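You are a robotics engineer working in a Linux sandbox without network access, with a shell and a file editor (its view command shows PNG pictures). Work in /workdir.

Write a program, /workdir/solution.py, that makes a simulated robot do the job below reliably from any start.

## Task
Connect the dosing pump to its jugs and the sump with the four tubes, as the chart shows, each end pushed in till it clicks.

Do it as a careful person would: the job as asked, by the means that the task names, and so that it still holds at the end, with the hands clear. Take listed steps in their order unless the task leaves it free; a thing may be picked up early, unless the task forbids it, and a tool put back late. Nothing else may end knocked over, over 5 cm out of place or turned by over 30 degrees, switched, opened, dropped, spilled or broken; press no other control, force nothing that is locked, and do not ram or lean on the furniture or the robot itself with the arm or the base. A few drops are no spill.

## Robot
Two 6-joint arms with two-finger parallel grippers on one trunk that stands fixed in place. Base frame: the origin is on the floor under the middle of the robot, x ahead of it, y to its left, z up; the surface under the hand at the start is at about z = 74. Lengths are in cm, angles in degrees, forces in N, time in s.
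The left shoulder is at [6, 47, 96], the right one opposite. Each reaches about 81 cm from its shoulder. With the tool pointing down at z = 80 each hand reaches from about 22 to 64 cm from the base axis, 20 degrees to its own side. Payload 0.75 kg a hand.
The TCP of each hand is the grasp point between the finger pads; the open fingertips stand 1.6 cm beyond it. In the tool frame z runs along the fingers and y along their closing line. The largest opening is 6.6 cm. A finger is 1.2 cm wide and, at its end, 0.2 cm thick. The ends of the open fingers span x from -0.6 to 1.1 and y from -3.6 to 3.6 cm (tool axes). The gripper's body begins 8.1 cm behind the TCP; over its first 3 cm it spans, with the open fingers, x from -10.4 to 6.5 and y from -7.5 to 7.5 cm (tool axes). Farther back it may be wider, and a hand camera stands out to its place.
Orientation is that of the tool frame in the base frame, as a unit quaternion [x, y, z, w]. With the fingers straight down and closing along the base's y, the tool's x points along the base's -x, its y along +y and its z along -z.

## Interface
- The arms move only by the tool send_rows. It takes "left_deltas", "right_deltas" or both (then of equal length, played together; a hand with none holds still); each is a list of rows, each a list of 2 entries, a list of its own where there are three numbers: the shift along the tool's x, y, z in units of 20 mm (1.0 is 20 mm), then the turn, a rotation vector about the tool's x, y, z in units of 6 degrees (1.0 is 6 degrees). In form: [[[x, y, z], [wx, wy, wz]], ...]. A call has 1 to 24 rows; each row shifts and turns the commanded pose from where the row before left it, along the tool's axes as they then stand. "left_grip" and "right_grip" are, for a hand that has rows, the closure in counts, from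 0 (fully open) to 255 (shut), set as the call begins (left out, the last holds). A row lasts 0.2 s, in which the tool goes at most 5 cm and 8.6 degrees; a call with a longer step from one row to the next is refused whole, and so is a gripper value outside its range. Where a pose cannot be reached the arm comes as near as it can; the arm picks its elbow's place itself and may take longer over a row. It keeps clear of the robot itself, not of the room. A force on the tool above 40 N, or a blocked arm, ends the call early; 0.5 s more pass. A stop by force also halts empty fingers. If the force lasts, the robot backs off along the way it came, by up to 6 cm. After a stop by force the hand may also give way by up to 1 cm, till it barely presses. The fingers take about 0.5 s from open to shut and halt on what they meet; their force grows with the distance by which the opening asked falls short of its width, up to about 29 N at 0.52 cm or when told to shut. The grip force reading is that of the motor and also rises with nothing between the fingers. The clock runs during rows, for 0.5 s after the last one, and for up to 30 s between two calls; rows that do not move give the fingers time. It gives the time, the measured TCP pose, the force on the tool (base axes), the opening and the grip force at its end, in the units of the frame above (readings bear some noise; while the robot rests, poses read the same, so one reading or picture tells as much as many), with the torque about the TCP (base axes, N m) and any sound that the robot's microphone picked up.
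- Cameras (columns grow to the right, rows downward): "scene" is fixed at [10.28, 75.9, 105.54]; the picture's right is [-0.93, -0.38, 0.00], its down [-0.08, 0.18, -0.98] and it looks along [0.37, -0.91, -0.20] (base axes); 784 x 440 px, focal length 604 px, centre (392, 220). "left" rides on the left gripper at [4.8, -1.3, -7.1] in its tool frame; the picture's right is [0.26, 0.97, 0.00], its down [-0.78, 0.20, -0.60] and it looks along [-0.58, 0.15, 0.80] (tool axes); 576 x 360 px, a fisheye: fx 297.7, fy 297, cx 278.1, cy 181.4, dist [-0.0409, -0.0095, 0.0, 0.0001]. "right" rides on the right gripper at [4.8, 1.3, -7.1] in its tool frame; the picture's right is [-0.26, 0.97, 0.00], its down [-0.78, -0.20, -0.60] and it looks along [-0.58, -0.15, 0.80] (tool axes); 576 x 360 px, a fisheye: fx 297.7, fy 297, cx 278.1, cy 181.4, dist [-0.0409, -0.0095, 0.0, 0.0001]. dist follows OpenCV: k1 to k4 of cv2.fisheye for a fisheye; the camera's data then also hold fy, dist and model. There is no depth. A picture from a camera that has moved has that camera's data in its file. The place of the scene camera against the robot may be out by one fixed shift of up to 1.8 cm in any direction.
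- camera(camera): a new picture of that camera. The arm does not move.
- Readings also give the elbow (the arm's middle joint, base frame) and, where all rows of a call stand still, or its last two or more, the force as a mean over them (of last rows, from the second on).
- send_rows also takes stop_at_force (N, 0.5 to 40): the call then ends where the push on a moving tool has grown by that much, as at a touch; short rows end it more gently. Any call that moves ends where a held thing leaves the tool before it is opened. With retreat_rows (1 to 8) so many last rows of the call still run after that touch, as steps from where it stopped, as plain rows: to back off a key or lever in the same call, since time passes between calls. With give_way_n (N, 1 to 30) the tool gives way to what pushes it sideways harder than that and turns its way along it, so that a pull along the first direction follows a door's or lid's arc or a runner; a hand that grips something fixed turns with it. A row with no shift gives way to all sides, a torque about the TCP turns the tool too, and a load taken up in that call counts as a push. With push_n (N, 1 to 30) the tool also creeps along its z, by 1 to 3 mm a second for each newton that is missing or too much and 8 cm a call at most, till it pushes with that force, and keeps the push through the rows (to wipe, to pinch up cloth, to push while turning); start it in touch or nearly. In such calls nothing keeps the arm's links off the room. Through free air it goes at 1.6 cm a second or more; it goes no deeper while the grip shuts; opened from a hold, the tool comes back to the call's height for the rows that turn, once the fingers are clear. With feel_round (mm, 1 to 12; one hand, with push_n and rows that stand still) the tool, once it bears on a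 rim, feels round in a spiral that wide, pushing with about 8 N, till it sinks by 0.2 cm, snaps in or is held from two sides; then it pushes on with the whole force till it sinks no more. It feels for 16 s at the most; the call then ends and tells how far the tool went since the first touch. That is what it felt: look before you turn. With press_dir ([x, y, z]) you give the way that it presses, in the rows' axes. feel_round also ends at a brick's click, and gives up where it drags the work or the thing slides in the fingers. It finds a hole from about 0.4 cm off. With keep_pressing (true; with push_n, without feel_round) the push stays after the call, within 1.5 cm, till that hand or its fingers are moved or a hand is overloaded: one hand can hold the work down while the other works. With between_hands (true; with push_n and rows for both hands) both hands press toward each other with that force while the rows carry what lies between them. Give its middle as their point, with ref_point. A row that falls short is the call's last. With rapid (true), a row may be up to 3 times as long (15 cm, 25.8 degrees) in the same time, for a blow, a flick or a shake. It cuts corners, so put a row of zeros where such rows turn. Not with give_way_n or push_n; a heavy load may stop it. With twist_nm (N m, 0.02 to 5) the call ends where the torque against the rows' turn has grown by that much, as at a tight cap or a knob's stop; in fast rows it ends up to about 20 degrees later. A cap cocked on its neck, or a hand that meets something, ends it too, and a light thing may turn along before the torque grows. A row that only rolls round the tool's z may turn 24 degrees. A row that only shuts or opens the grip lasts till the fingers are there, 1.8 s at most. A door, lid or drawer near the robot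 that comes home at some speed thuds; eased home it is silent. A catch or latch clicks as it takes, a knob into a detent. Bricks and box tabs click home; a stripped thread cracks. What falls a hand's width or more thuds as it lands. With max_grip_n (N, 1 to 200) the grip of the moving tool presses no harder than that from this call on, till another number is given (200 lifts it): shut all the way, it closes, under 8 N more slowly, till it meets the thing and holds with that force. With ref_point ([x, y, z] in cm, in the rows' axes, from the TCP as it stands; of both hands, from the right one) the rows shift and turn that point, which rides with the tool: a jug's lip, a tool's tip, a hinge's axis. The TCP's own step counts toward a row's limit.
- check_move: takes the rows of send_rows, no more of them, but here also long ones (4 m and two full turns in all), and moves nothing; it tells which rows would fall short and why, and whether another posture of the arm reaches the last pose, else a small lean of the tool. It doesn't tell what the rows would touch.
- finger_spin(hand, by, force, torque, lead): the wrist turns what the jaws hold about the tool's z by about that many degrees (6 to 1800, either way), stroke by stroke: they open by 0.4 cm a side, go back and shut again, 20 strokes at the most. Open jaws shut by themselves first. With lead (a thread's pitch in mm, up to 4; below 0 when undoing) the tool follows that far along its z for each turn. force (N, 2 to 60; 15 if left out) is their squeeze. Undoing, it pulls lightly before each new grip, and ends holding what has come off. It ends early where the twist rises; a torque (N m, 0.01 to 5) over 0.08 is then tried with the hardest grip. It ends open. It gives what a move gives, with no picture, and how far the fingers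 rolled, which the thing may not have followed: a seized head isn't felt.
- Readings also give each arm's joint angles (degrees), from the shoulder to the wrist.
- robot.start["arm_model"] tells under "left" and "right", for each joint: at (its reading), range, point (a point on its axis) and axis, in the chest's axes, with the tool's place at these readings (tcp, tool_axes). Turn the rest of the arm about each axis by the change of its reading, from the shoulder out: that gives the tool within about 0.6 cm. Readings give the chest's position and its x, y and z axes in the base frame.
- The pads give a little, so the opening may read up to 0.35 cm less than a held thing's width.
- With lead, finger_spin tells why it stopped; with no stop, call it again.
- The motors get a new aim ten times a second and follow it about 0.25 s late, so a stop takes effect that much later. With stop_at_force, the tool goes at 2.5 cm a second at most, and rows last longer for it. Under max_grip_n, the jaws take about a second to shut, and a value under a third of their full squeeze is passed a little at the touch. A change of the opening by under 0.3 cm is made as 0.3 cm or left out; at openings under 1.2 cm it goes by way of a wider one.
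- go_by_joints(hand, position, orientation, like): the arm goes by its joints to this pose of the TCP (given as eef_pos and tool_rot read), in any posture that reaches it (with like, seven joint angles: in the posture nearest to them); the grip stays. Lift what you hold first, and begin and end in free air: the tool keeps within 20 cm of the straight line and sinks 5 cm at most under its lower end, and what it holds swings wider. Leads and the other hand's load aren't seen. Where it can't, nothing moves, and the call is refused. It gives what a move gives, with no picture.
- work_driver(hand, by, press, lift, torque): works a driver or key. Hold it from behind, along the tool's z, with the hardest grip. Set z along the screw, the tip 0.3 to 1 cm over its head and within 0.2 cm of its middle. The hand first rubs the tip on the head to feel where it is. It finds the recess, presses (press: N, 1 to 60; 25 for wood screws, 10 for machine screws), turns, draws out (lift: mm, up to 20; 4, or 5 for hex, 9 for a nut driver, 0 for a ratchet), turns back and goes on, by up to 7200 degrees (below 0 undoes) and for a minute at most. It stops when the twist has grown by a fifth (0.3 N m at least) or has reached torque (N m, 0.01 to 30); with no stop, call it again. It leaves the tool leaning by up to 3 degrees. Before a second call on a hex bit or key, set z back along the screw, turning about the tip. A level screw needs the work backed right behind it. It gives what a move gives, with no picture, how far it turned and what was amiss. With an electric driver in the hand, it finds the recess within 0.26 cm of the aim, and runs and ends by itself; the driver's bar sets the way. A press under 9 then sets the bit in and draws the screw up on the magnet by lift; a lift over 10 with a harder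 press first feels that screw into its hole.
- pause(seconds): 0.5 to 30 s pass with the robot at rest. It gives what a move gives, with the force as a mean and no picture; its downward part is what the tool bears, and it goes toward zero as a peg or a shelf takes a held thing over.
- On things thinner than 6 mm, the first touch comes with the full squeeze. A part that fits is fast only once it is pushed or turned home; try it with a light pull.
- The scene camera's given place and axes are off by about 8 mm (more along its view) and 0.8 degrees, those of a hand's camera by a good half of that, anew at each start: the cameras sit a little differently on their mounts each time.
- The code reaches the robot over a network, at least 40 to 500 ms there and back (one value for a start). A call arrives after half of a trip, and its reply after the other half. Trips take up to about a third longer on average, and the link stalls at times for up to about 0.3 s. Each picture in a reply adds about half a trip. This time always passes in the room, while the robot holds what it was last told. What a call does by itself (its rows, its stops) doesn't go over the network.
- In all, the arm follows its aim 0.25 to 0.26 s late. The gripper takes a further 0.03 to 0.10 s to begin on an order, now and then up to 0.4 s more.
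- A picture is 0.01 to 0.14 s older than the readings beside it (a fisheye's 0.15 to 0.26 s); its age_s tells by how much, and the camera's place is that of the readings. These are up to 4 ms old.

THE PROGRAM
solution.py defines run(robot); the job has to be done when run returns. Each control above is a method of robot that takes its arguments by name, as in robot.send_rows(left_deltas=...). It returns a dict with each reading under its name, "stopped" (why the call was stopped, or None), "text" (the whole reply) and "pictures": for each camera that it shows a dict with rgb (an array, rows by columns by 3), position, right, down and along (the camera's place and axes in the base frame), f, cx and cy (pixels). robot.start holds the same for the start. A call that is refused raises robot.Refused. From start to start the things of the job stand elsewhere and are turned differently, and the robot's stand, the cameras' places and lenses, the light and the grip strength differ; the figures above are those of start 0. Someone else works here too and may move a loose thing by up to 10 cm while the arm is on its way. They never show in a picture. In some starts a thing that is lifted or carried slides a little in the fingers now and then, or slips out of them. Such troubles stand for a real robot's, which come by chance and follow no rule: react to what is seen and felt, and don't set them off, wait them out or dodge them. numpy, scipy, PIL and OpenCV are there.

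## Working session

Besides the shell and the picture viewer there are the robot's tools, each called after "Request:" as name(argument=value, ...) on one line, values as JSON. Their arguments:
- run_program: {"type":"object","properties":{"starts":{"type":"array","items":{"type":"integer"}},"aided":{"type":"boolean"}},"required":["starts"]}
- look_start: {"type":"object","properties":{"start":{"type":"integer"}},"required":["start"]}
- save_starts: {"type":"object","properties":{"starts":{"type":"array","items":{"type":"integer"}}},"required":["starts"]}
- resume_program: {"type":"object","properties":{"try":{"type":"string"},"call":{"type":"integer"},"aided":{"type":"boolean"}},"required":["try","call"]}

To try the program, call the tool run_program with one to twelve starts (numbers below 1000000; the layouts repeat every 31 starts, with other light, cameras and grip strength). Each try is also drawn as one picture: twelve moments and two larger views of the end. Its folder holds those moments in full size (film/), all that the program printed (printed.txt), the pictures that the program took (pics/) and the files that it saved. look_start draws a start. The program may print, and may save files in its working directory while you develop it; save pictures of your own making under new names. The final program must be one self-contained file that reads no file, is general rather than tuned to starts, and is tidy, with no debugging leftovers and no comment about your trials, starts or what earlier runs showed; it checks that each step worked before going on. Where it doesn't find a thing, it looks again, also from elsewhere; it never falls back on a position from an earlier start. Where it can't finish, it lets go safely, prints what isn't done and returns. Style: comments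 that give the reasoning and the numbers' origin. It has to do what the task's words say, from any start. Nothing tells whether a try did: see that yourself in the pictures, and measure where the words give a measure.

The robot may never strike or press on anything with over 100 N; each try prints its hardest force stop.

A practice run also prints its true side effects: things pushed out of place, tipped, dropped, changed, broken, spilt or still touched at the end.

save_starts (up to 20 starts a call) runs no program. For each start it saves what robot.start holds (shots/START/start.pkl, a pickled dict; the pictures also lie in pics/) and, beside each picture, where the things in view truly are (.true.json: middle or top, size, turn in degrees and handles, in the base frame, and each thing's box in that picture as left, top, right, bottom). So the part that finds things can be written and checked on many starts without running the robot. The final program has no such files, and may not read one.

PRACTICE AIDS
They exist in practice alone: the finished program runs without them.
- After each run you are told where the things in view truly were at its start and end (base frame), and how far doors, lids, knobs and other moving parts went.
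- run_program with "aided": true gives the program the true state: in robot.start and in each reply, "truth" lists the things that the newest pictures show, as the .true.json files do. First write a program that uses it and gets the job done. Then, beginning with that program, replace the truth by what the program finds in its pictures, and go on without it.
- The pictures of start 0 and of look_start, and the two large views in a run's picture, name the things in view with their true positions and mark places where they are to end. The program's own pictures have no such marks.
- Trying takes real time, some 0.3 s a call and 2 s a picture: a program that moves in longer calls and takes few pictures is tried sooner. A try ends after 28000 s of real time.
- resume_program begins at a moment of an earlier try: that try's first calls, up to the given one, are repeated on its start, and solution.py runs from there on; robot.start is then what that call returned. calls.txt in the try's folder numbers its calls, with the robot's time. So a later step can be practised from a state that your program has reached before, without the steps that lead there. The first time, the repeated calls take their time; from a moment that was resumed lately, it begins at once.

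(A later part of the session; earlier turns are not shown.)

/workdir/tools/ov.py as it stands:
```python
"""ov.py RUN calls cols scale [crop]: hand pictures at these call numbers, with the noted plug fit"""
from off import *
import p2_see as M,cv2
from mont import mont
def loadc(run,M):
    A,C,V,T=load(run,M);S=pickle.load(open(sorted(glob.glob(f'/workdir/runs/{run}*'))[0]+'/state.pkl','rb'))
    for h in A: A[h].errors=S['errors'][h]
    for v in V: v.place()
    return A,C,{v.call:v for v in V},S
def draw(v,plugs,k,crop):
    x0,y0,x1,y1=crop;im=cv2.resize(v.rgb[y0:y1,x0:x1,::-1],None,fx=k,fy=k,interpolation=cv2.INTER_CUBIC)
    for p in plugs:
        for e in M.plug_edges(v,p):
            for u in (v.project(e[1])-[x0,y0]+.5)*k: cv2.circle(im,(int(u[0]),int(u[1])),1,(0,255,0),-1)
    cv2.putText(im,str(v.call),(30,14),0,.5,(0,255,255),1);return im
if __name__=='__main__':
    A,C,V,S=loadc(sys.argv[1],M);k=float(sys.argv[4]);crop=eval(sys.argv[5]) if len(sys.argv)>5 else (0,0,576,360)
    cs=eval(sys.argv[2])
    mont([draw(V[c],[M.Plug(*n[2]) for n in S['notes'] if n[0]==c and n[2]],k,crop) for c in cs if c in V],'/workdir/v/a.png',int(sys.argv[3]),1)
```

View /workdir/v/a.png

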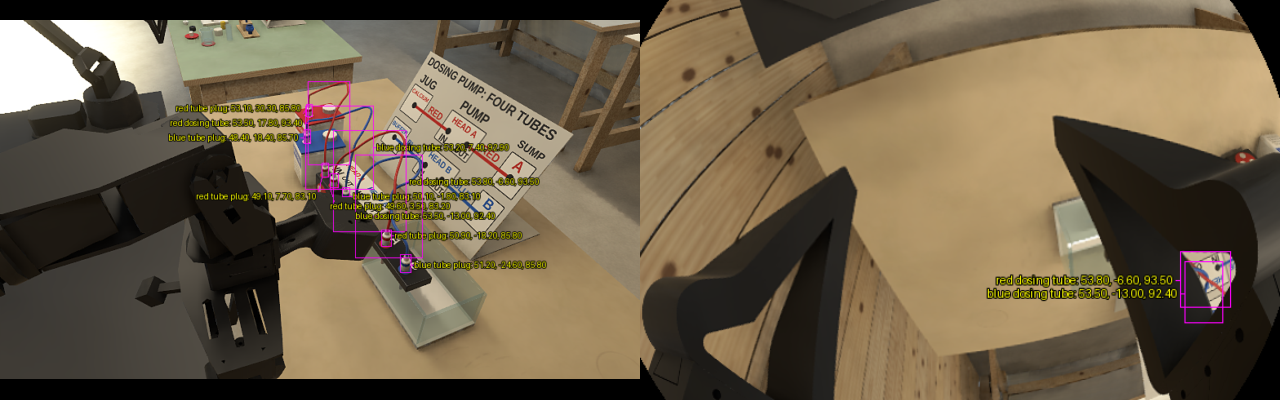

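Request:
run_program(starts=[324,325,326,327,328,329,330,340,346,351,352,358])

```text
start 324: the program ran to its end; ended at 903 s after 416 calls; force stops 0; side effects: none; picture: runs/037_start324/film.png
truly, at the start (base frame, cm): red dosing tube middle [38.6, 0.5, 74.3]; red tube plug middle [33.1, -9.9, 74.8], turned -8.0 degrees; red tube plug middle [37.7, -10.7, 74.8], turned -9.0 degrees; blue dosing tube middle [43.2, 5.9, 74.5]; blue tube plug middle [38.8, -4.5, 74.8], turned 160.0 degrees; blue tube plug middle [43.1, -6.0, 74.8], turned 156.0 degrees; red dosing tube middle [28.0, -33.8, 74.3]; red tube plug middle [29.1, -22.2, 74.8], turned -16.0 degrees; red tube plug middle [33.5, -23.5, 74.8], turned 162.0 degrees; blue dosing tube middle [35.5, -28.6, 74.4]; blue tube plug middle [36.6, -16.9, 74.8], turned 161.0 degrees; blue tube plug middle [41.0, -18.2, 74.8], turned -14.0 degrees; buffer jug middle [51.7, 6.7, 79.9], turned -96.0 degrees; calcium jug middle [54.5, 19.0, 79.9], turned -90.0 degrees; twin dosing pump middle [55.9, -10.7, 78.0], turned -85.0 degrees; nano sump middle [54.0, -35.5, 79.3], turned -94.0 degrees
truly, at the end (base frame, cm): red dosing tube middle [53.9, 6.1, 93.4]; red tube plug middle [51.5, 19.0, 85.7], turned 76.0 degrees; red tube plug middle [51.8, -4.1, 83.2], turned -164.0 degrees; blue dosing tube middle [54.1, -3.3, 93.1]; blue tube plug middle [48.8, 7.0, 85.7], turned 91.0 degrees; blue tube plug middle [52.6, -13.7, 83.1], turned -95.0 degrees; red dosing tube middle [53.3, -18.2, 93.7]; red tube plug middle [49.9, -30.0, 85.7], turned 110.0 degrees; red tube plug middle [52.2, -8.3, 83.2], turned -33.0 degrees; blue dosing tube middle [53.3, -26.1, 94.2]; blue tube plug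 middle [49.4, -36.4, 85.7], turned 112.0 degrees; blue tube plug middle [52.9, -17.9, 83.1], turned -27.0 degrees; nano sump middle [54.0, -35.5, 79.3], turned -94.0 degrees
calcium jug: the plug does not lie as it did
All eight plugs clicked home.

start 325: the program ran to its end; ended at 663 s after 389 calls; force stops 0; side effects: none; picture: runs/037_start325/film.png
truly, at the start (base frame, cm): red dosing tube middle [44.8, 8.3, 74.4]; red tube plug middle [37.1, 0.5, 74.8], turned 147.0 degrees; red tube plug middle [41.1, -2.0, 74.8], turned -32.0 degrees; blue dosing tube middle [40.2, 26.8, 74.4]; blue tube plug middle [33.0, 17.6, 74.8], turned 152.0 degrees; blue tube plug middle [37.1, 15.6, 74.8], turned -24.0 degrees; red dosing tube middle [31.3, -28.4, 74.4]; red tube plug middle [32.0, -16.7, 74.8], turned -13.0 degrees; red tube plug middle [36.4, -17.9, 74.8], turned 164.0 degrees; blue dosing tube middle [39.2, -22.9, 74.4]; blue tube plug middle [39.2, -11.2, 74.8], turned 167.0 degrees; blue tube plug middle [43.7, -12.1, 74.8], turned -8.0 degrees; buffer jug middle [54.3, 17.8, 79.9], turned -92.0 degrees; twin dosing pump middle [54.5, 1.0, 78.0], turned -95.0 degrees; nano sump middle [56.4, -24.1, 79.3], turned -93.0 degrees; calcium jug middle [63.9, 29.4, 79.9], turned -73.0 degrees
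truly, at the end (base frame, cm): red dosing tube middle [58.9, 15.2, 92.7]; red tube plug middle [61.0, 28.5, 85.7], turned 59.0 degrees; red tube plug middle [51.5, 8.2, 83.1], turned -164.0 degrees; blue dosing tube middle [55.0, 6.9, 93.0]; blue tube plug middle [51.3, 17.9, 85.8], turned 73.0 degrees; blue tube plug middle [50.7, -1.3, 83.1], turned -142.0 degrees; red dosing tube middle [54.8, -6.5, 93.4]; red tube plug middle [52.2, -18.6, 85.7], turned 125.0 degrees; red tube plug middle [51.2, 4.0, 83.2], turned -27.0 degrees; blue dosing tube middle [54.0, -13.3, 92.2]; blue tube plug middle [51.8, -25.0, 85.7], turned 99.0 degrees; blue tube plug middle [50.3, -5.6, 83.2], turned -35.0 degrees
All eight plugs clicked home.

start 326: the program ran to its end; ended at 658 s after 384 calls; force stops 0; side effects: none; picture: runs/037_start326/film.png
truly, at the start (base frame, cm): red dosing tube middle [43.9, 11.8, 74.4]; red tube plug middle [39.0, 1.2, 74.8], turned -11.0 degrees; red tube plug middle [43.5, 0.1, 74.8], turned 165.0 degrees; blue dosing tube middle [30.5, 15.2, 74.4]; blue tube plug middle [29.9, 3.5, 74.8], turned -173.0 degrees; blue tube plug middle [34.4, 4.2, 74.8], turned 11.0 degrees; red dosing tube middle [40.5, -21.4, 74.5]; red tube plug middle [31.9, -12.7, 74.8], turned 35.0 degrees; red tube plug middle [37.4, -10.4, 74.8], turned 11.0 degrees; blue dosing tube middle [41.8, -19.8, 74.5]; blue tube plug middle [40.2, -8.1, 74.8], turned 173.0 degrees; blue tube plug middle [44.9, -8.5, 74.8], turned 176.0 degrees; nano sump middle [54.8, -23.9, 79.3], turned -81.0 degrees; twin dosing pump middle [54.4, -0.2, 78.0], turned -82.0 degrees; buffer jug middle [56.2, 17.3, 79.9], turned -90.0 degrees; calcium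 jug middle [55.5, 27.9, 79.9], turned -86.0 degrees
truly, at the end (base frame, cm): red dosing tube middle [54.3, 15.8, 93.4]; red tube plug middle [52.5, 27.7, 85.9], turned 102.0 degrees; red tube plug middle [49.9, 6.3, 83.1], turned -114.0 degrees; blue dosing tube middle [55.0, 5.7, 93.6]; blue tube plug middle [53.2, 17.3, 85.8], turned 80.0 degrees; blue tube plug middle [51.1, -3.3, 83.2], turned -151.0 degrees; red dosing tube middle [52.5, -7.5, 93.5]; red tube plug middle [49.6, -19.4, 85.8], turned 118.0 degrees; red tube plug middle [50.4, 2.1, 83.1], turned -13.0 degrees; blue dosing tube middle [53.3, -15.4, 94.5]; blue tube plug middle [50.6, -25.8, 85.7], turned 89.0 degrees; blue tube plug middle [51.6, -7.5, 83.2], turned -40.0 degrees
All eight plugs clicked home.

start 327: the program ran to its end; ended at 694 s after 377 calls; force stops 0; side effects: none; picture: runs/037_start327/film.png
truly, at the start (base frame, cm): red dosing tube middle [44.2, 27.3, 74.4]; red tube plug middle [41.0, 16.1, 74.8], turned -2.0 degrees; red tube plug middle [45.6, 15.7, 74.8], turned 173.0 degrees; blue dosing tube middle [33.2, 21.6, 74.4]; blue tube plug middle [28.6, 10.9, 74.8], turned 166.0 degrees; blue tube plug middle [33.1, 9.9, 74.8], turned -10.0 degrees; red dosing tube middle [45.2, -8.7, 74.6]; red tube plug middle [41.7, 1.4, 74.8], turned 7.0 degrees; red tube plug middle [46.3, 1.9, 74.8], turned -174.0 degrees; blue dosing tube middle [35.2, -16.5, 74.3]; blue tube plug middle [39.8, -5.7, 74.8], turned 144.0 degrees; blue tube plug middle [43.6, -8.3, 74.8], turned -30.0 degrees; buffer jug middle [57.8, 17.5, 79.9], turned -79.0 degrees; twin dosing pump middle [55.4, 0.2, 78.0], turned -96.0 degrees; nano sump middle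 [55.9, -22.4, 79.3], turned -77.0 degrees; calcium jug middle [58.1, 30.3, 79.9], turned -85.0 degrees
truly, at the end (base frame, cm): red dosing tube middle [56.8, 17.7, 93.2]; red tube plug middle [55.1, 30.1, 85.7], turned 84.0 degrees; red tube plug middle [52.6, 7.5, 83.1], turned -128.0 degrees; blue dosing tube middle [56.9, 5.8, 93.2]; blue tube plug middle [54.9, 17.0, 85.7], turned 82.0 degrees; blue tube plug middle [51.6, -2.0, 83.2], turned -143.0 degrees; red dosing tube middle [55.2, -6.8, 93.1]; red tube plug middle [50.3, -18.4, 85.7], turned 88.0 degrees; red tube plug middle [52.1, 3.3, 83.1], turned -22.0 degrees; blue dosing tube middle [53.2, -12.8, 93.1]; blue tube plug middle [51.8, -24.6, 85.7], turned 120.0 degrees; blue tube plug middle [51.1, -6.2, 83.1], turned -38.0 degrees
All eight plugs clicked home.

start 328: the program ran to its end; ended at 691 s after 405 calls; force stops 0; side effects: none; picture: runs/037_start328/film.png
truly, at the start (base frame, cm): red dosing tube middle [43.0, 12.3, 74.4]; red tube plug middle [38.6, 1.5, 74.8], turned -8.0 degrees; red tube plug middle [43.1, 0.6, 74.8], turned 167.0 degrees; blue dosing tube middle [37.3, 22.8, 74.4]; blue tube plug middle [32.7, 12.1, 74.8], turned 167.0 degrees; blue tube plug middle [37.2, 11.2, 74.8], turned -10.0 degrees; red dosing tube middle [35.7, -18.5, 74.4]; red tube plug middle [30.1, -8.3, 74.8], turned 19.0 degrees; red tube plug middle [34.4, -6.8, 74.8], turned -166.0 degrees; blue dosing tube middle [43.2, -20.2, 74.4]; blue tube plug middle [39.5, -8.9, 74.8], turned -174.0 degrees; blue tube plug middle [44.2, -8.7, 74.8], turned 8.0 degrees; buffer jug middle [55.2, 17.8, 79.9], turned -88.0 degrees; twin dosing pump middle [56.6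, 1.5, 78.0], turned -91.0 degrees; calcium jug middle [55.2, 29.5, 79.9], turned -104.0 degrees; nano sump middle [53.6, -22.4, 79.3], turned -92.0 degrees
truly, at the end (base frame, cm): red dosing tube middle [54.6, 18.3, 93.7]; red tube plug middle [52.2, 30.2, 85.7], turned 62.0 degrees; red tube plug middle [53.1, 8.5, 83.1], turned -127.0 degrees; blue dosing tube middle [56.0, 7.2, 93.7]; blue tube plug middle [52.2, 17.7, 85.7], turned 82.0 degrees; blue tube plug middle [53.0, -1.1, 83.1], turned -140.0 degrees; red dosing tube middle [53.5, -5.6, 93.8]; red tube plug middle [49.3, -17.0, 85.7], turned 106.0 degrees; red tube plug middle [53.1, 4.2, 83.1], turned -16.0 degrees; blue dosing tube middle [52.9, -13.4, 94.5]; blue tube plug middle [49.0, -23.5, 85.7], turned 87.0 degrees; blue tube plug middle [53.0, -5.3, 83.1], turned -29.0 degrees; calcium jug middle [55.2, 29.5, 79.9], turned -104.0 degrees
pump B out: the plug lies askew in the fingers
All eight plugs clicked home.

start 329: the program ran to its end; ended at 725 s after 393 calls; force stops 0; side effects: none; picture: runs/037_start329/film.png
truly, at the start (base frame, cm): red dosing tube middle [36.5, 18.1, 74.7]; red tube plug middle [37.6, 6.6, 74.8], turned -72.0 degrees; red tube plug middle [41.8, 7.7, 74.8], turned -163.0 degrees; blue dosing tube middle [34.1, 15.0, 74.4]; blue tube plug middle [28.3, 5.2, 74.8], turned 164.0 degrees; blue tube plug middle [33.4, 2.8, 74.8], turned 7.0 degrees; red dosing tube middle [30.7, -23.4, 74.4]; red tube plug middle [31.2, -11.7, 74.8], turned -12.0 degrees; red tube plug middle [35.7, -12.8, 74.8], turned 155.0 degrees; blue dosing tube middle [39.3, -11.7, 74.3]; blue tube plug middle [39.5, 0.2, 74.8], turned 162.0 degrees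; blue tube plug middle [43.9, -1.2, 74.8], turned -16.0 degrees; buffer jug middle [52.9, 22.1, 79.9], turned -88.0 degrees; twin dosing pump middle [53.8, 4.5, 78.0], turned -89.0 degrees; calcium jug middle [50.9, 33.1, 79.9], turned -86.0 degrees; nano sump middle [56.7, -18.5, 79.3], turned -93.0 degrees
truly, at the end (base frame, cm): red dosing tube middle [51.6, 21.4, 93.5]; red tube plug middle [47.9, 32.9, 85.7], turned 72.0 degrees; red tube plug middle [50.1, 11.4, 83.1], turned -120.0 degrees; blue dosing tube middle [53.2, 10.8, 93.6]; blue tube plug middle [49.9, 22.0, 85.7], turned 92.0 degrees; blue tube plug middle [50.2, 1.8, 83.1], turned -148.0 degrees; red dosing tube middle [53.7, -1.3, 93.9]; red tube plug middle [52.5, -13.0, 85.8], turned 108.0 degrees; red tube plug middle [50.2, 7.1, 83.1], turned -18.0 degrees; blue dosing tube middle [53.4, -9.2, 94.4]; blue tube plug middle [52.2, -19.5, 85.7], turned 108.0 degrees; blue tube plug middle [50.4, -2.5, 83.2], turned -26.0 degrees; calcium jug middle [50.9, 33.1, 79.9], turned -86.0 degrees
All eight plugs clicked home.

start 330: the program ran to its end; ended at 1284 s after 636 calls; force stops 2, the hardest at 43 N; side effects: none; picture: runs/037_start330/film.png
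truly, at the start (base frame, cm): red dosing tube middle [35.5, 1.0, 75.0]; red tube plug middle [32.6, -10.3, 74.8], turned 1.0 degrees; red tube plug middle [37.3, -10.3, 74.8], turned 0.0 degrees; blue dosing tube middle [38.0, 12.7, 74.3]; blue tube plug middle [32.1, 2.7, 74.8], turned 160.0 degrees; blue tube plug middle [36.4, 1.1, 74.8], turned -16.0 degrees; red dosing tube middle [31.9, -30.0, 74.4]; red tube plug middle [29.8, -18.4, 74.8], turned 1.0 degrees; red tube plug middle [34.4, -18.5, 74.8], turned 177.0 degrees; blue dosing tube middle [40.3, -29.4, 74.4]; blue tube plug middle [39.6, -17.7, 74.8], turned 170.0 degrees; blue tube plug middle [44.2, -18.3, 74.8], turned -5.0 degrees; nano sump middle [55.5, -32.2, 79.3], turned -79.0 degrees; buffer jug middle [54.5, 7.5, 79.9], turned -90.0 degrees; twin dosing pump middle [53.7, -8.8, 78.0], turned -84.0 degrees; calcium jug middle [63.0, 19.0, 79.9], turned -72.0 degrees
truly, at the end (base frame, cm): red dosing tube middle [54.2, 8.0, 94.0]; red tube plug middle [60.2, 18.1, 85.8], turned 62.0 degrees; blue dosing tube middle [28.9, 11.6, 86.4]; blue tube plug middle [37.1, 2.2, 83.3], turned 161.0 degrees; blue tube plug middle [30.8, 21.1, 85.8], turned 23.0 degrees; red dosing tube middle [50.0, -10.4, 89.3]; red tube plug middle [50.8, -26.0, 85.8], turned 98.0 degrees; red tube plug middle [42.5, 3.1, 83.2], turned -66.0 degrees; blue dosing tube middle [48.4, -17.6, 83.7]; blue tube plug middle [50.9, -32.4, 85.8], turned 92.0 degrees; blue tube plug middle [38.6, -2.7, 82.8], turned -101.0 degrees; buffer jug middle [32.8, 18.9, 79.9], turned -139.0 degrees
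calcium jug: the plug does not lie as it did
pump A out: the pump A out is not where it was
sump B: the hand met something on its way down
pump B out: the pump B out is not where it was
pump B out: the right arm stopped: stopped in row 2 (right hand): the force on the tool passed its limit at 43 N (the readings are from after the stop); the commanded pose is now the measured one
pump B out: the right arm stopped: stopped in row 2 (right hand): the force on the tool passed its limit at 40 N (the readings are from after the stop); the commanded pose is now the measured one
pump B out: the right arm stopped: stopped in row 5 (right hand): the held thing left the tool; the commanded pose is now the measured one
Leaving the tube from the sump B to the pump B out: the right arm stopped: out of reach
The right hand stays where it is: the right arm stopped: out of reach
Leaving the tube from the sump B to the pump B out: the blue plug is not to be found
No plug has clicked into: pump B out

start 340: the program ran to its end; ended at 778 s after 404 calls; force stops 0; side effects: none; picture: runs/037_start340/film.png
truly, at the start (base frame, cm): red dosing tube middle [42.3, 11.3, 74.3]; red tube plug middle [36.0, 1.9, 74.8], turned -29.0 degrees; red tube plug middle [40.0, -0.4, 74.8], turned 149.0 degrees; blue dosing tube middle [24.8, 14.4, 74.4]; blue tube plug middle [25.8, 2.8, 74.8], turned -165.0 degrees; blue tube plug middle [30.3, 4.1, 74.8], turned 19.0 degrees; red dosing tube middle [24.6, -21.6, 74.4]; red tube plug middle [24.2, -9.9, 74.8], turned -7.0 degrees; red tube plug middle [28.8, -10.7, 74.8], turned 169.0 degrees; blue dosing tube middle [36.4, -19.1, 74.4]; blue tube plug middle [32.7, -7.9, 74.8], turned -175.0 degrees; blue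 tube plug middle [37.3, -7.4, 74.8], turned 10.0 degrees; twin dosing pump middle [48.8, -0.7, 78.0], turned -90.0 degrees; buffer jug middle [52.4, 16.6, 79.9], turned -79.0 degrees; nano sump middle [51.2, -23.2, 79.3], turned -82.0 degrees; calcium jug middle [50.6, 28.4, 79.9], turned -90.0 degrees
truly, at the end (base frame, cm): red dosing tube middle [49.9, 16.3, 92.8]; red tube plug middle [47.7, 28.4, 85.7], turned 84.0 degrees; red tube plug middle [45.3, 6.2, 83.1], turned -121.0 degrees; blue dosing tube middle [51.0, 4.4, 93.0]; blue tube plug middle [49.5, 15.9, 85.7], turned 68.0 degrees; blue tube plug middle [45.2, -3.4, 83.1], turned -147.0 degrees; red dosing tube middle [49.5, -7.2, 92.8]; red tube plug middle [46.0, -18.7, 85.8], turned 100.0 degrees; red tube plug middle [45.2, 1.9, 83.1], turned -57.0 degrees; blue dosing tube middle [49.0, -14.8, 94.1]; blue tube plug middle [46.9, -25.1, 85.7], turned 108.0 degrees; blue tube plug middle [45.2, -7.7, 83.2], turned -39.0 degrees; calcium jug middle [50.7, 28.4, 79.9], turned -90.0 degrees; nano sump middle [51.2, -23.2, 79.3], turned -82.0 degrees
All eight plugs clicked home.

start 346: the program ran to its end; ended at 753 s after 418 calls; force stops 0; side effects: none; picture: runs/037_start346/film.png
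truly, at the start (base frame, cm): red dosing tube middle [29.0, -1.5, 74.3]; red tube plug middle [25.3, -12.9, 74.8], turned 13.0 degrees; red tube plug middle [29.7, -11.9, 74.8], turned -168.0 degrees; blue dosing tube middle [22.8, 13.2, 74.4]; blue tube plug middle [22.6, 1.5, 74.8], turned -171.0 degrees; blue tube plug middle [27.1, 2.3, 74.8], turned -172.0 degrees; red dosing tube middle [26.2, -44.5, 74.4]; red tube plug middle [22.1, -33.6, 74.8], turned 11.0 degrees; red tube plug middle [26.6, -32.8, 74.8], turned -172.0 degrees; blue dosing tube middle [35.9, -34.4, 74.4]; blue tube plug middle [29.4, -24.6, 74.8], turned -160.0 degrees; blue tube plug middle [33.6, -22.9, 74.8], turned 25.0 degrees; buffer jug middle [42.2, 1.7, 79.9], turned -89.0 degrees; calcium jug middle [45.9, 13.1, 79.9], turned -95.0 degrees; twin dosing pump middle [43.5, -15.9, 78.0], turned -96.0 degrees; nano sump middle [47.1, -38.3, 79.3], turned -90.0 degrees
truly, at the end (base frame, cm): red dosing tube middle [38.2, 1.7, 92.8]; red tube plug middle [43.0, 13.3, 85.7], turned 48.0 degrees; red tube plug middle [40.6, -8.6, 83.1], turned 100.0 degrees; blue dosing tube middle [43.9, -8.7, 92.5]; blue tube plug middle [39.3, 1.6, 85.7], turned 123.0 degrees; blue tube plug middle [39.6, -18.2, 83.1], turned -78.0 degrees; red dosing tube middle [37.2, -25.0, 82.5]; red tube plug middle [40.1, -12.9, 83.2], turned 22.0 degrees; red tube plug middle [42.6, -33.1, 85.9], turned -130.0 degrees; blue dosing tube middle [43.7, -29.2, 94.4]; blue tube plug middle [42.6, -39.5, 85.7], turned 77.0 degrees; blue tube plug middle [39.1, -22.5, 83.3], turned -28.0 degrees; nano sump middle [47.1, -38.3, 79.3], turned -90.0 degrees; twin dosing pump middle [43.4, -16.0, 78.0], turned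 -97.0 degrees
All eight plugs clicked home.

start 351: the program ran to its end; ended at 785 s after 399 calls; force stops 0; side effects: none; picture: runs/037_start351/film.png
truly, at the start (base frame, cm): red dosing tube middle [32.2, 2.6, 74.4]; red tube plug middle [30.8, -8.9, 74.8], turned 5.0 degrees; red tube plug middle [34.9, -8.7, 74.8], turned 178.0 degrees; blue dosing tube middle [32.6, 14.7, 74.4]; blue tube plug middle [26.9, 4.0, 74.8], turned 151.0 degrees; blue tube plug middle [33.7, 3.0, 74.8], turned -98.0 degrees; red dosing tube middle [26.2, -31.5, 74.4]; red tube plug middle [23.6, -20.1, 74.8], turned 3.0 degrees; red tube plug middle [28.2, -20.0, 74.8], turned 179.0 degrees; blue dosing tube middle [41.7, -25.4, 74.4]; blue tube plug middle [37.5, -14.5, 74.8], turned -172.0 degrees; blue tube plug middle [42.0, -13.7, 74.8], turned 13.0 degrees; buffer jug middle [47.3, 6.9, 79.9], turned -101.0 degrees; nano sump middle [51.7, -34.3, 79.3], turned -89.0 degrees; calcium jug middle [49.5, 19.0, 79.9], turned -90.0 degrees; twin dosing pump middle [51.9, -11.2, 78.0], turned -101.0 degrees
truly, at the end (base frame, cm): red dosing tube middle [50.4, 6.9, 93.5]; red tube plug middle [46.6, 19.0, 85.7], turned 74.0 degrees; red tube plug middle [49.8, -3.7, 83.1], turned -157.0 degrees; blue dosing tube middle [50.5, -2.6, 92.3]; blue tube plug middle [44.4, 7.5, 85.8], turned 102.0 degrees; blue tube plug middle [47.9, -13.1, 83.2], turned -78.0 degrees; red dosing tube middle [50.5, -17.4, 93.6]; red tube plug middle [47.2, -29.1, 85.8], turned 120.0 degrees; blue dosing tube middle [49.9, -25.1, 94.2]; blue tube plug middle [47.2, -35.5, 85.7], turned 87.0 degrees; blue tube plug middle [47.1, -17.3, 83.1], turned -52.0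 degrees; nano sump middle [51.7, -34.3, 79.3], turned -89.0 degrees
All eight plugs clicked home.

start 352: the program ran to its end; ended at 786 s after 425 calls; force stops 0; side effects: none; picture: runs/037_start352/film.png
truly, at the start (base frame, cm): red dosing tube middle [31.7, 0.1, 74.4]; red tube plug middle [33.6, -11.4, 74.8], turned 24.0 degrees; red tube plug middle [37.9, -9.8, 74.8], turned -161.0 degrees; blue dosing tube middle [22.7, 10.5, 74.3]; blue tube plug middle [23.1, -1.2, 74.8], turned -168.0 degrees; blue tube plug middle [27.6, -0.1, 74.8], turned 16.0 degrees; red dosing tube middle [27.7, -22.8, 74.4]; red tube plug middle [25.2, -11.4, 74.8], turned 3.0 degrees; red tube plug middle [29.8, -11.3, 74.8], turned 179.0 degrees; blue dosing tube middle [34.6, -36.1, 74.4]; blue tube plug middle [34.7, -24.4, 74.8], turned 166.0 degrees; blue tube plug middle [39.2, -25.4, 74.8], turned -9.0 degrees; buffer jug middle [49.0, 6.0, 79.9], turned -105.0 degrees; nano sump middle [52.8, -35.5, 79.3], turned -94.0 degrees; calcium jug middle [49.3, 19.4, 79.9], turned -85.0 degrees; twin dosing pump middle [49.4, -10.8, 78.0], turned -92.0 degrees
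truly, at the end (base frame, cm): red dosing tube middle [45.5, 6.0, 87.3]; red tube plug middle [46.3, 19.1, 85.7], turned 79.0 degrees; red tube plug middle [46.0, -3.9, 83.2], turned -139.0 degrees; blue dosing tube middle [44.1, -2.3, 83.8]; blue tube plug middle [45.6, -13.3, 83.2], turned 141.0 degrees; blue tube plug middle [46.1, 6.7, 85.7], turned 103.0 degrees; red dosing tube middle [50.1, -17.5, 93.1]; red tube plug middle [48.7, -29.9, 85.7], turned 129.0 degrees; red tube plug middle [45.8, -8.0, 83.2], turned -21.0 degrees; blue dosing tube middle [50.1, -25.2, 93.7]; blue tube plug middle [48.2, -36.2, 85.8], turned 107.0 degrees; blue tube plug middle [45.6, -17.6, 83.2], turned -30.0 degrees; nano sump middle [52.8, -35.5, 79.3], turned -94.0 degrees; calcium jug middle [49.3, 19.4, 79.9], turned -85.0 degrees
calcium jug: the hand met something on its way down
All eight plugs clicked home.

start 358: the program ran to its end; ended at 721 s after 374 calls; force stops 0; side effects: none; picture: runs/037_start358/film.png
truly, at the start (base frame, cm): red dosing tube middle [44.2, 27.3, 74.4]; red tube plug middle [41.0, 16.1, 74.8], turned -2.0 degrees; red tube plug middle [45.6, 15.7, 74.8], turned 173.0 degrees; blue dosing tube middle [33.2, 21.6, 74.4]; blue tube plug middle [28.6, 10.9, 74.8], turned 166.0 degrees; blue tube plug middle [33.1, 9.9, 74.8], turned -10.0 degrees; red dosing tube middle [45.2, -8.7, 74.6]; red tube plug middle [41.7, 1.4, 74.8], turned 7.0 degrees; red tube plug middle [46.3, 1.9, 74.8], turned -174.0 degrees; blue dosing tube middle [35.2, -16.5, 74.3]; blue tube plug middle [39.8, -5.7, 74.8], turned 144.0 degrees; blue tube plug middle [43.6, -8.3, 74.8], turned -30.0 degrees; nano sump middle [55.9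, -22.4, 79.3], turned -77.0 degrees; twin dosing pump middle [55.4, 0.2, 78.0], turned -96.0 degrees; buffer jug middle [57.8, 17.5, 79.9], turned -79.0 degrees
truly, at the end (base frame, cm): red dosing tube middle [56.6, 17.7, 93.2]; red tube plug middle [55.2, 30.1, 85.8], turned 71.0 degrees; red tube plug middle [52.7, 7.5, 83.2], turned -134.0 degrees; blue dosing tube middle [56.9, 5.8, 93.3]; blue tube plug middle [54.9, 17.0, 85.7], turned 81.0 degrees; blue tube plug middle [51.6, -2.0, 83.2], turned -142.0 degrees; red dosing tube middle [55.2, -6.7, 93.1]; red tube plug middle [50.3, -18.4, 85.7], turned 89.0 degrees; red tube plug middle [52.2, 3.3, 83.1], turned -22.0 degrees; blue dosing tube middle [53.1, -12.9, 93.0]; blue tube plug middle [51.8, -24.6, 85.7], turned 131.0 degrees; blue tube plug middle [51.1, -6.2, 83.1], turned -36.0 degrees
All eight plugs clicked home.
```

View /workdir/runs/037_start330/film.png

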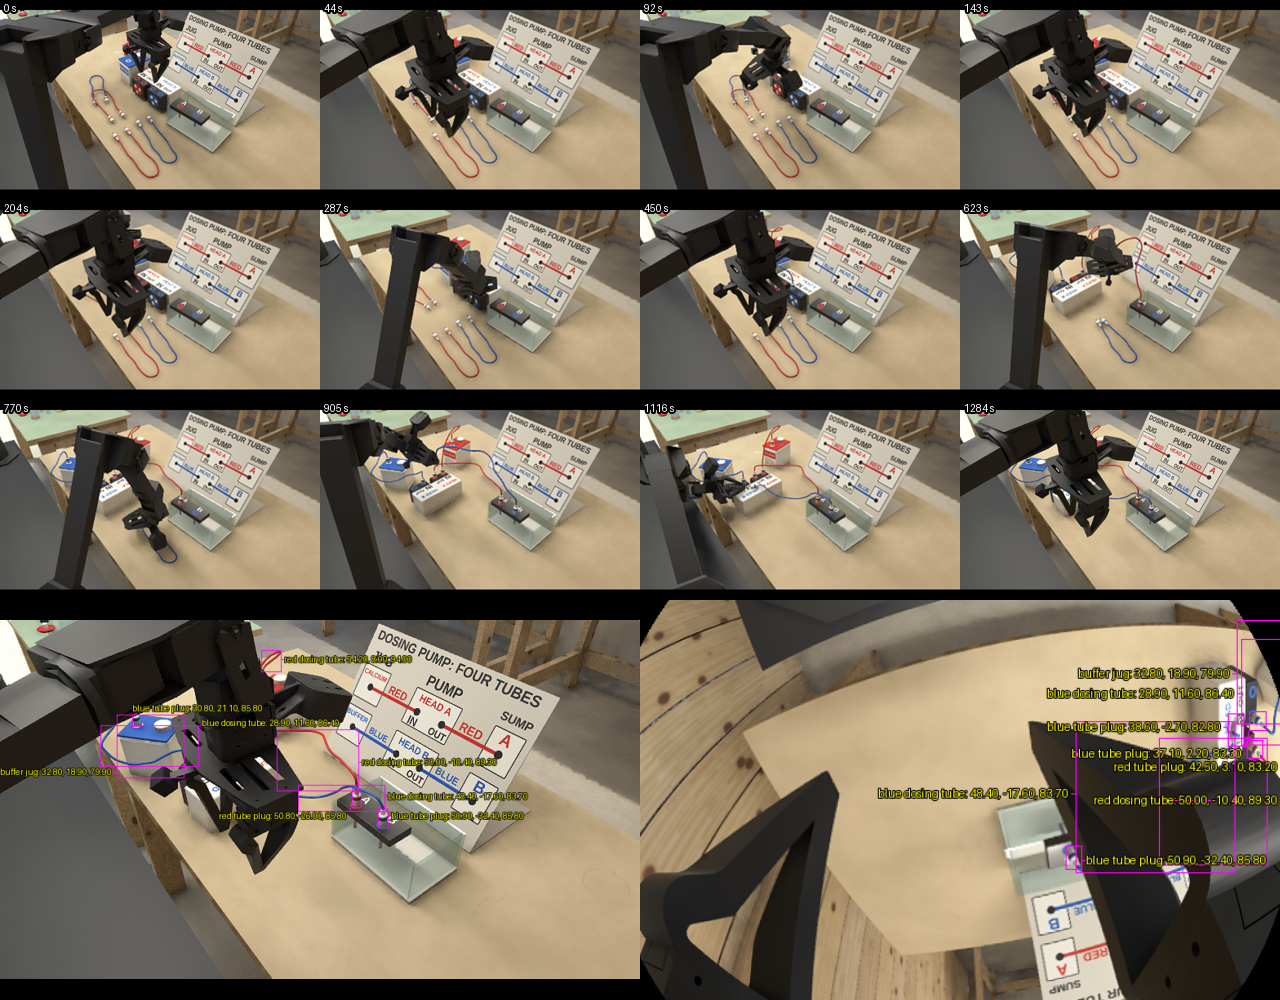

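```bash
cd /workdir/runs/037_start330; cmp solution.py ../../solution.py && echo same; cat printed.txt | cut -c1-140; ls pics/*.png | sed 's/pics\///; s/_right.png/R/; s/_left.png/L/; s/_scene.png/S/' | tr '\n' ' '; echo; grep -v -E "send_rows$|camera$" calls.txt | head
```

```text
same
calcium jug: the plug does not lie as it did
pump A out: the pump A out is not where it was
sump B: the hand met something on its way down
pump B out: the pump B out is not where it was
pump B out: the right arm stopped: stopped in row 2 (right hand): the force on the tool passed its limit at 43 N (the readings are from afte
pump B out: the right arm stopped: stopped in row 2 (right hand): the force on the tool passed its limit at 40 N (the readings are from afte
pump B out: the right arm stopped: stopped in row 5 (right hand): the held thing left the tool; the commanded pose is now the measured one
Leaving the tube from the sump B to the pump B out: the right arm stopped: out of reach
The right hand stays where it is: the right arm stopped: out of reach
Leaving the tube from the sump B to the pump B out: the blue plug is not to be found
No plug has clicked into: pump B out
000L 000R 000S 003L 006L 009L 011L 014L 018L 020L 023L 025L 029L 032L 036R 039R 041R 044R 047R 051R 053R 056R 059R 063R 066R 070L 072L 075L 077L 080L 082L 085L 094L 107L 109L 112L 131L 133L 137R 139R 148R 154R 156R 159R 180L 185R 187R 190R 193L 195L 204L 217L 219L 222L 241L 243L 245L 247L 254L 260L 262L 265L 284R 286R 294R 305R 307R 310R 328R 330R 333R 335R 342R 347R 353R 365R 367R 369R 371R 373R 375R 377R 380R 382R 390R 395R 397R 401R 422R 424R 433R 435R 437R 439R 447R 459R 461R 464R 481R 483R 485R 487R 496R 502R 507R 518R 520R 522R 525R 527R 529R 537R 542R 544R 547R 561R 573R 575R 577R 579R 584R 587R 589R 591R 599R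 604R 606R 609R 646R 649L 651L 655R 657R 660L 662L 665R 668L 672R 676L 679L 681L 684R 686R 688R 691L 694R 
```

```bash
cd /workdir; ls runs/037_start330; cat runs/037_start330/printed.txt; sed -n 235,335p runs/037_start330/calls.txt | cut -c1-220; ls runs/037_start330/pics | tr '\n' ' ' | cut -c1-3000
```

```text
calls.txt
film
film.png
pics
printed.txt
solution.py
calcium jug: the plug does not lie as it did
pump A out: the pump A out is not where it was
sump B: the hand met something on its way down
pump B out: the pump B out is not where it was
pump B out: the right arm stopped: stopped in row 2 (right hand): the force on the tool passed its limit at 43 N (the readings are from after the stop); the commanded pose is now the measured one
pump B out: the right arm stopped: stopped in row 2 (right hand): the force on the tool passed its limit at 40 N (the readings are from after the stop); the commanded pose is now the measured one
pump B out: the right arm stopped: stopped in row 5 (right hand): the held thing left the tool; the commanded pose is now the measured one
Leaving the tube from the sump B to the pump B out: the right arm stopped: out of reach
The right hand stays where it is: the right arm stopped: out of reach
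Leaving the tube from the sump B to the pump B out: the blue plug is not to be found
No plug has clicked into: pump B out
235 481.9 s send_rows
236 484.3 s send_rows
237 486.1 s send_rows
238 487.7 s send_rows
239 489.9 s send_rows
240 496.3 s send_rows
241 501.9 s send_rows
242 502.3 s camera
243 504.5 s send_rows
244 504.8 s camera
245 506.5 s send_rows
246 508.1 s send_rows
247 509.8 s send_rows
248 511.2 s send_rows
249 512.4 s send_rows
250 514.2 s send_rows
251 515.7 s send_rows
252 516.0 s camera
253 518.7 s send_rows
254 523.3 s send_rows
255 529.0 s send_rows
256 531.2 s send_rows
257 534.9 s send_rows
258 538.1 s send_rows
259 541.9 s send_rows
260 544.8 s send_rows
261 546.4 s send_rows
262 546.8 s camera
263 549.0 s send_rows
264 549.2 s camera
265 550.9 s send_rows
266 552.5 s send_rows
267 552.8 s camera
268 554.2 s send_rows
269 555.4 s send_rows
270 556.6 s send_rows
271 557.9 s send_rows
272 559.9 s send_rows
273 561.7 s send_rows
274 563.5 s send_rows
275 565.3 s send_rows
276 567.1 s send_rows
277 569.0 s send_rows
278 570.8 s send_rows
279 572.9 s send_rows
280 574.7 s send_rows
281 576.3 s send_rows
282 578.4 s send_rows
283 582.9 s send_rows
284 583.2 s camera
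285 585.7 s send_rows
286 586.0 s camera
287 590.5 s send_rows
288 590.9 s camera
289 592.6 s send_rows
290 592.9 s camera
291 594.4 s send_rows
292 596.0 s send_rows
293 597.6 s send_rows
294 599.1 s send_rows
295 600.9 s send_rows
296 602.4 s send_rows
297 602.7 s camera
298 606.3 s send_rows
299 609.9 s send_rows
300 611.8 s send_rows
301 613.4 s send_rows
302 613.7 s camera
303 615.3 s send_rows
304 620.9 s send_rows
305 622.6 s send_rows
306 624.2 s send_rows
307 624.5 s camera
308 626.1 s send_rows
309 627.7 s send_rows
310 646.3 s send_rows
311 648.5 s send_rows
312 650.2 s send_rows
313 651.4 s send_rows
314 653.0 s send_rows
315 654.6 s send_rows
316 656.8 s send_rows
317 660.3 s send_rows
318 660.6 s camera
319 666.5 s send_rows
320 666.8 s camera
321 670.9 s send_rows
322 671.2 s camera
323 674.2 s send_rows
324 674.5 s camera
325 680.5 s send_rows
326 680.8 s camera
327 685.2 s send_rows
328 685.6 s camera
329 688.5 s send_rows
330 688.8 s camera
331 692.9 s send_rows
332 693.2 s camera
333 695.3 s send_rows
334 695.6 s camera
335 697.0 s send_rows
000_left.json 000_left.png 000_right.json 000_right.png 000_scene.json 000_scene.png 003_left.json 003_left.png 006_left.json 006_left.png 009_left.json 009_left.png 011_left.json 011_left.png 014_left.json 014_left.png 018_left.json 018_left.png 020_left.json 020_left.png 023_left.json 023_left.png 025_left.json 025_left.png 029_left.json 029_left.png 032_left.json 032_left.png 036_right.json 036_right.png 039_right.json 039_right.png 041_right.json 041_right.png 044_right.json 044_right.png 047_right.json 047_right.png 051_right.json 051_right.png 053_right.json 053_right.png 056_right.json 056_right.png 059_right.json 059_right.png 063_right.json 063_right.png 066_right.json 066_right.png 070_left.json 070_left.png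 072_left.json 072_left.png 075_left.json 075_left.png 077_left.json 077_left.png 080_left.json 080_left.png 082_left.json 082_left.png 085_left.json 085_left.png 094_left.json 094_left.png 107_left.json 107_left.png 109_left.json 109_left.png 112_left.json 112_left.png 131_left.json 131_left.png 133_left.json 133_left.png 137_right.json 137_right.png 139_right.json 139_right.png 148_right.json 148_right.png 154_right.json 154_right.png 156_right.json 156_right.png 159_right.json 159_right.png 180_left.json 180_left.png 185_right.json 185_right.png 187_right.json 187_right.png 190_right.json 190_right.png 193_left.json 193_left.png 195_left.json 195_left.png 204_left.json 204_left.png 217_left.json 217_left.png 219_left.json 219_left.png 222_left.json 222_left.png 241_left.json 241_left.png 243_left.json 243_left.png 245_left.json 245_left.png 247_left.json 247_left.png 254_left.json 254_left.png 260_left.json 260_left.png 262_left.json 262_left.png 265_left.json 265_left.png 284_right.json 284_right.png 286_right.json 286_right.png 294_right.json 294_right.png 305_right.json 305_right.png 307_right.json 307_right.png 310_right.json 310_right.png 328_right.json 328_right.png 330_right.json 330_right.png 333_right.json 333_right.png 335_right.json 335_right.png 342_right.json 342_right.png 347_right.json 347_right.png 353_right.json 353_right.png 365_right.json 365_right.png 367_right.json 367_right.png 369_right.json 369_right.png 371_right.json 371_right.png 373_right.json 373_right.png 375_right.json 375_right.png 377_right.json 377_right.png 380_right.json 380_right.png 382_right.json 382_right.png 390_right.json 390_right.png 395_right.json 395_right.png 397_right.json 397_right.png 401_right.json 401_right.png 422_right.json 422_right.png 424_right.json 424_right.png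 433_right.json 433_right.png 435_right.json 435_right.png 437_right.json 437_right.png 439_right.json 439_right.png 447_right.json 447_right.png 459_right.json 459_right.png 461_right.json 461_right.png 464_right.json 464_right.png 481_right.json 481_right.png 483_right.json 483_right.png 485_right.json 485_right.png 487_right.json 487_right.png 496_right.json 496_right.png 502_right.json 502_right.png 507_right.json 507_right.png 518_right.json 518_right.png 520_ri
```

```bash
cd /workdir; cat tools/t16.py; wc -l src/*.py; cmp solution.py v/solution_035.py && echo same
```

```text
from ov import *
ims=[]
for spec in sys.argv[1].split():
    run,cs=spec.split(':');A,C,V,S=loadc(run,M)
    for c in map(int,cs.split(',')):
        c=min(k for k in V if k>=c)
        crop=eval(sys.argv[4]) if len(sys.argv)>4 else (0,0,576,360)
        ims.append(draw(V[c],[M.Plug(*n[2]) for n in S['notes'] if n[0]==c and n[2]],float(sys.argv[3]),crop))
mont(ims,'/workdir/v/a.png',int(sys.argv[2]),1)
  311 src/p1_arm.py
  415 src/p2_see.py
  174 src/p3_map.py
  337 src/p4_room.py
  600 src/p5_job.py
 1837 total
same
```

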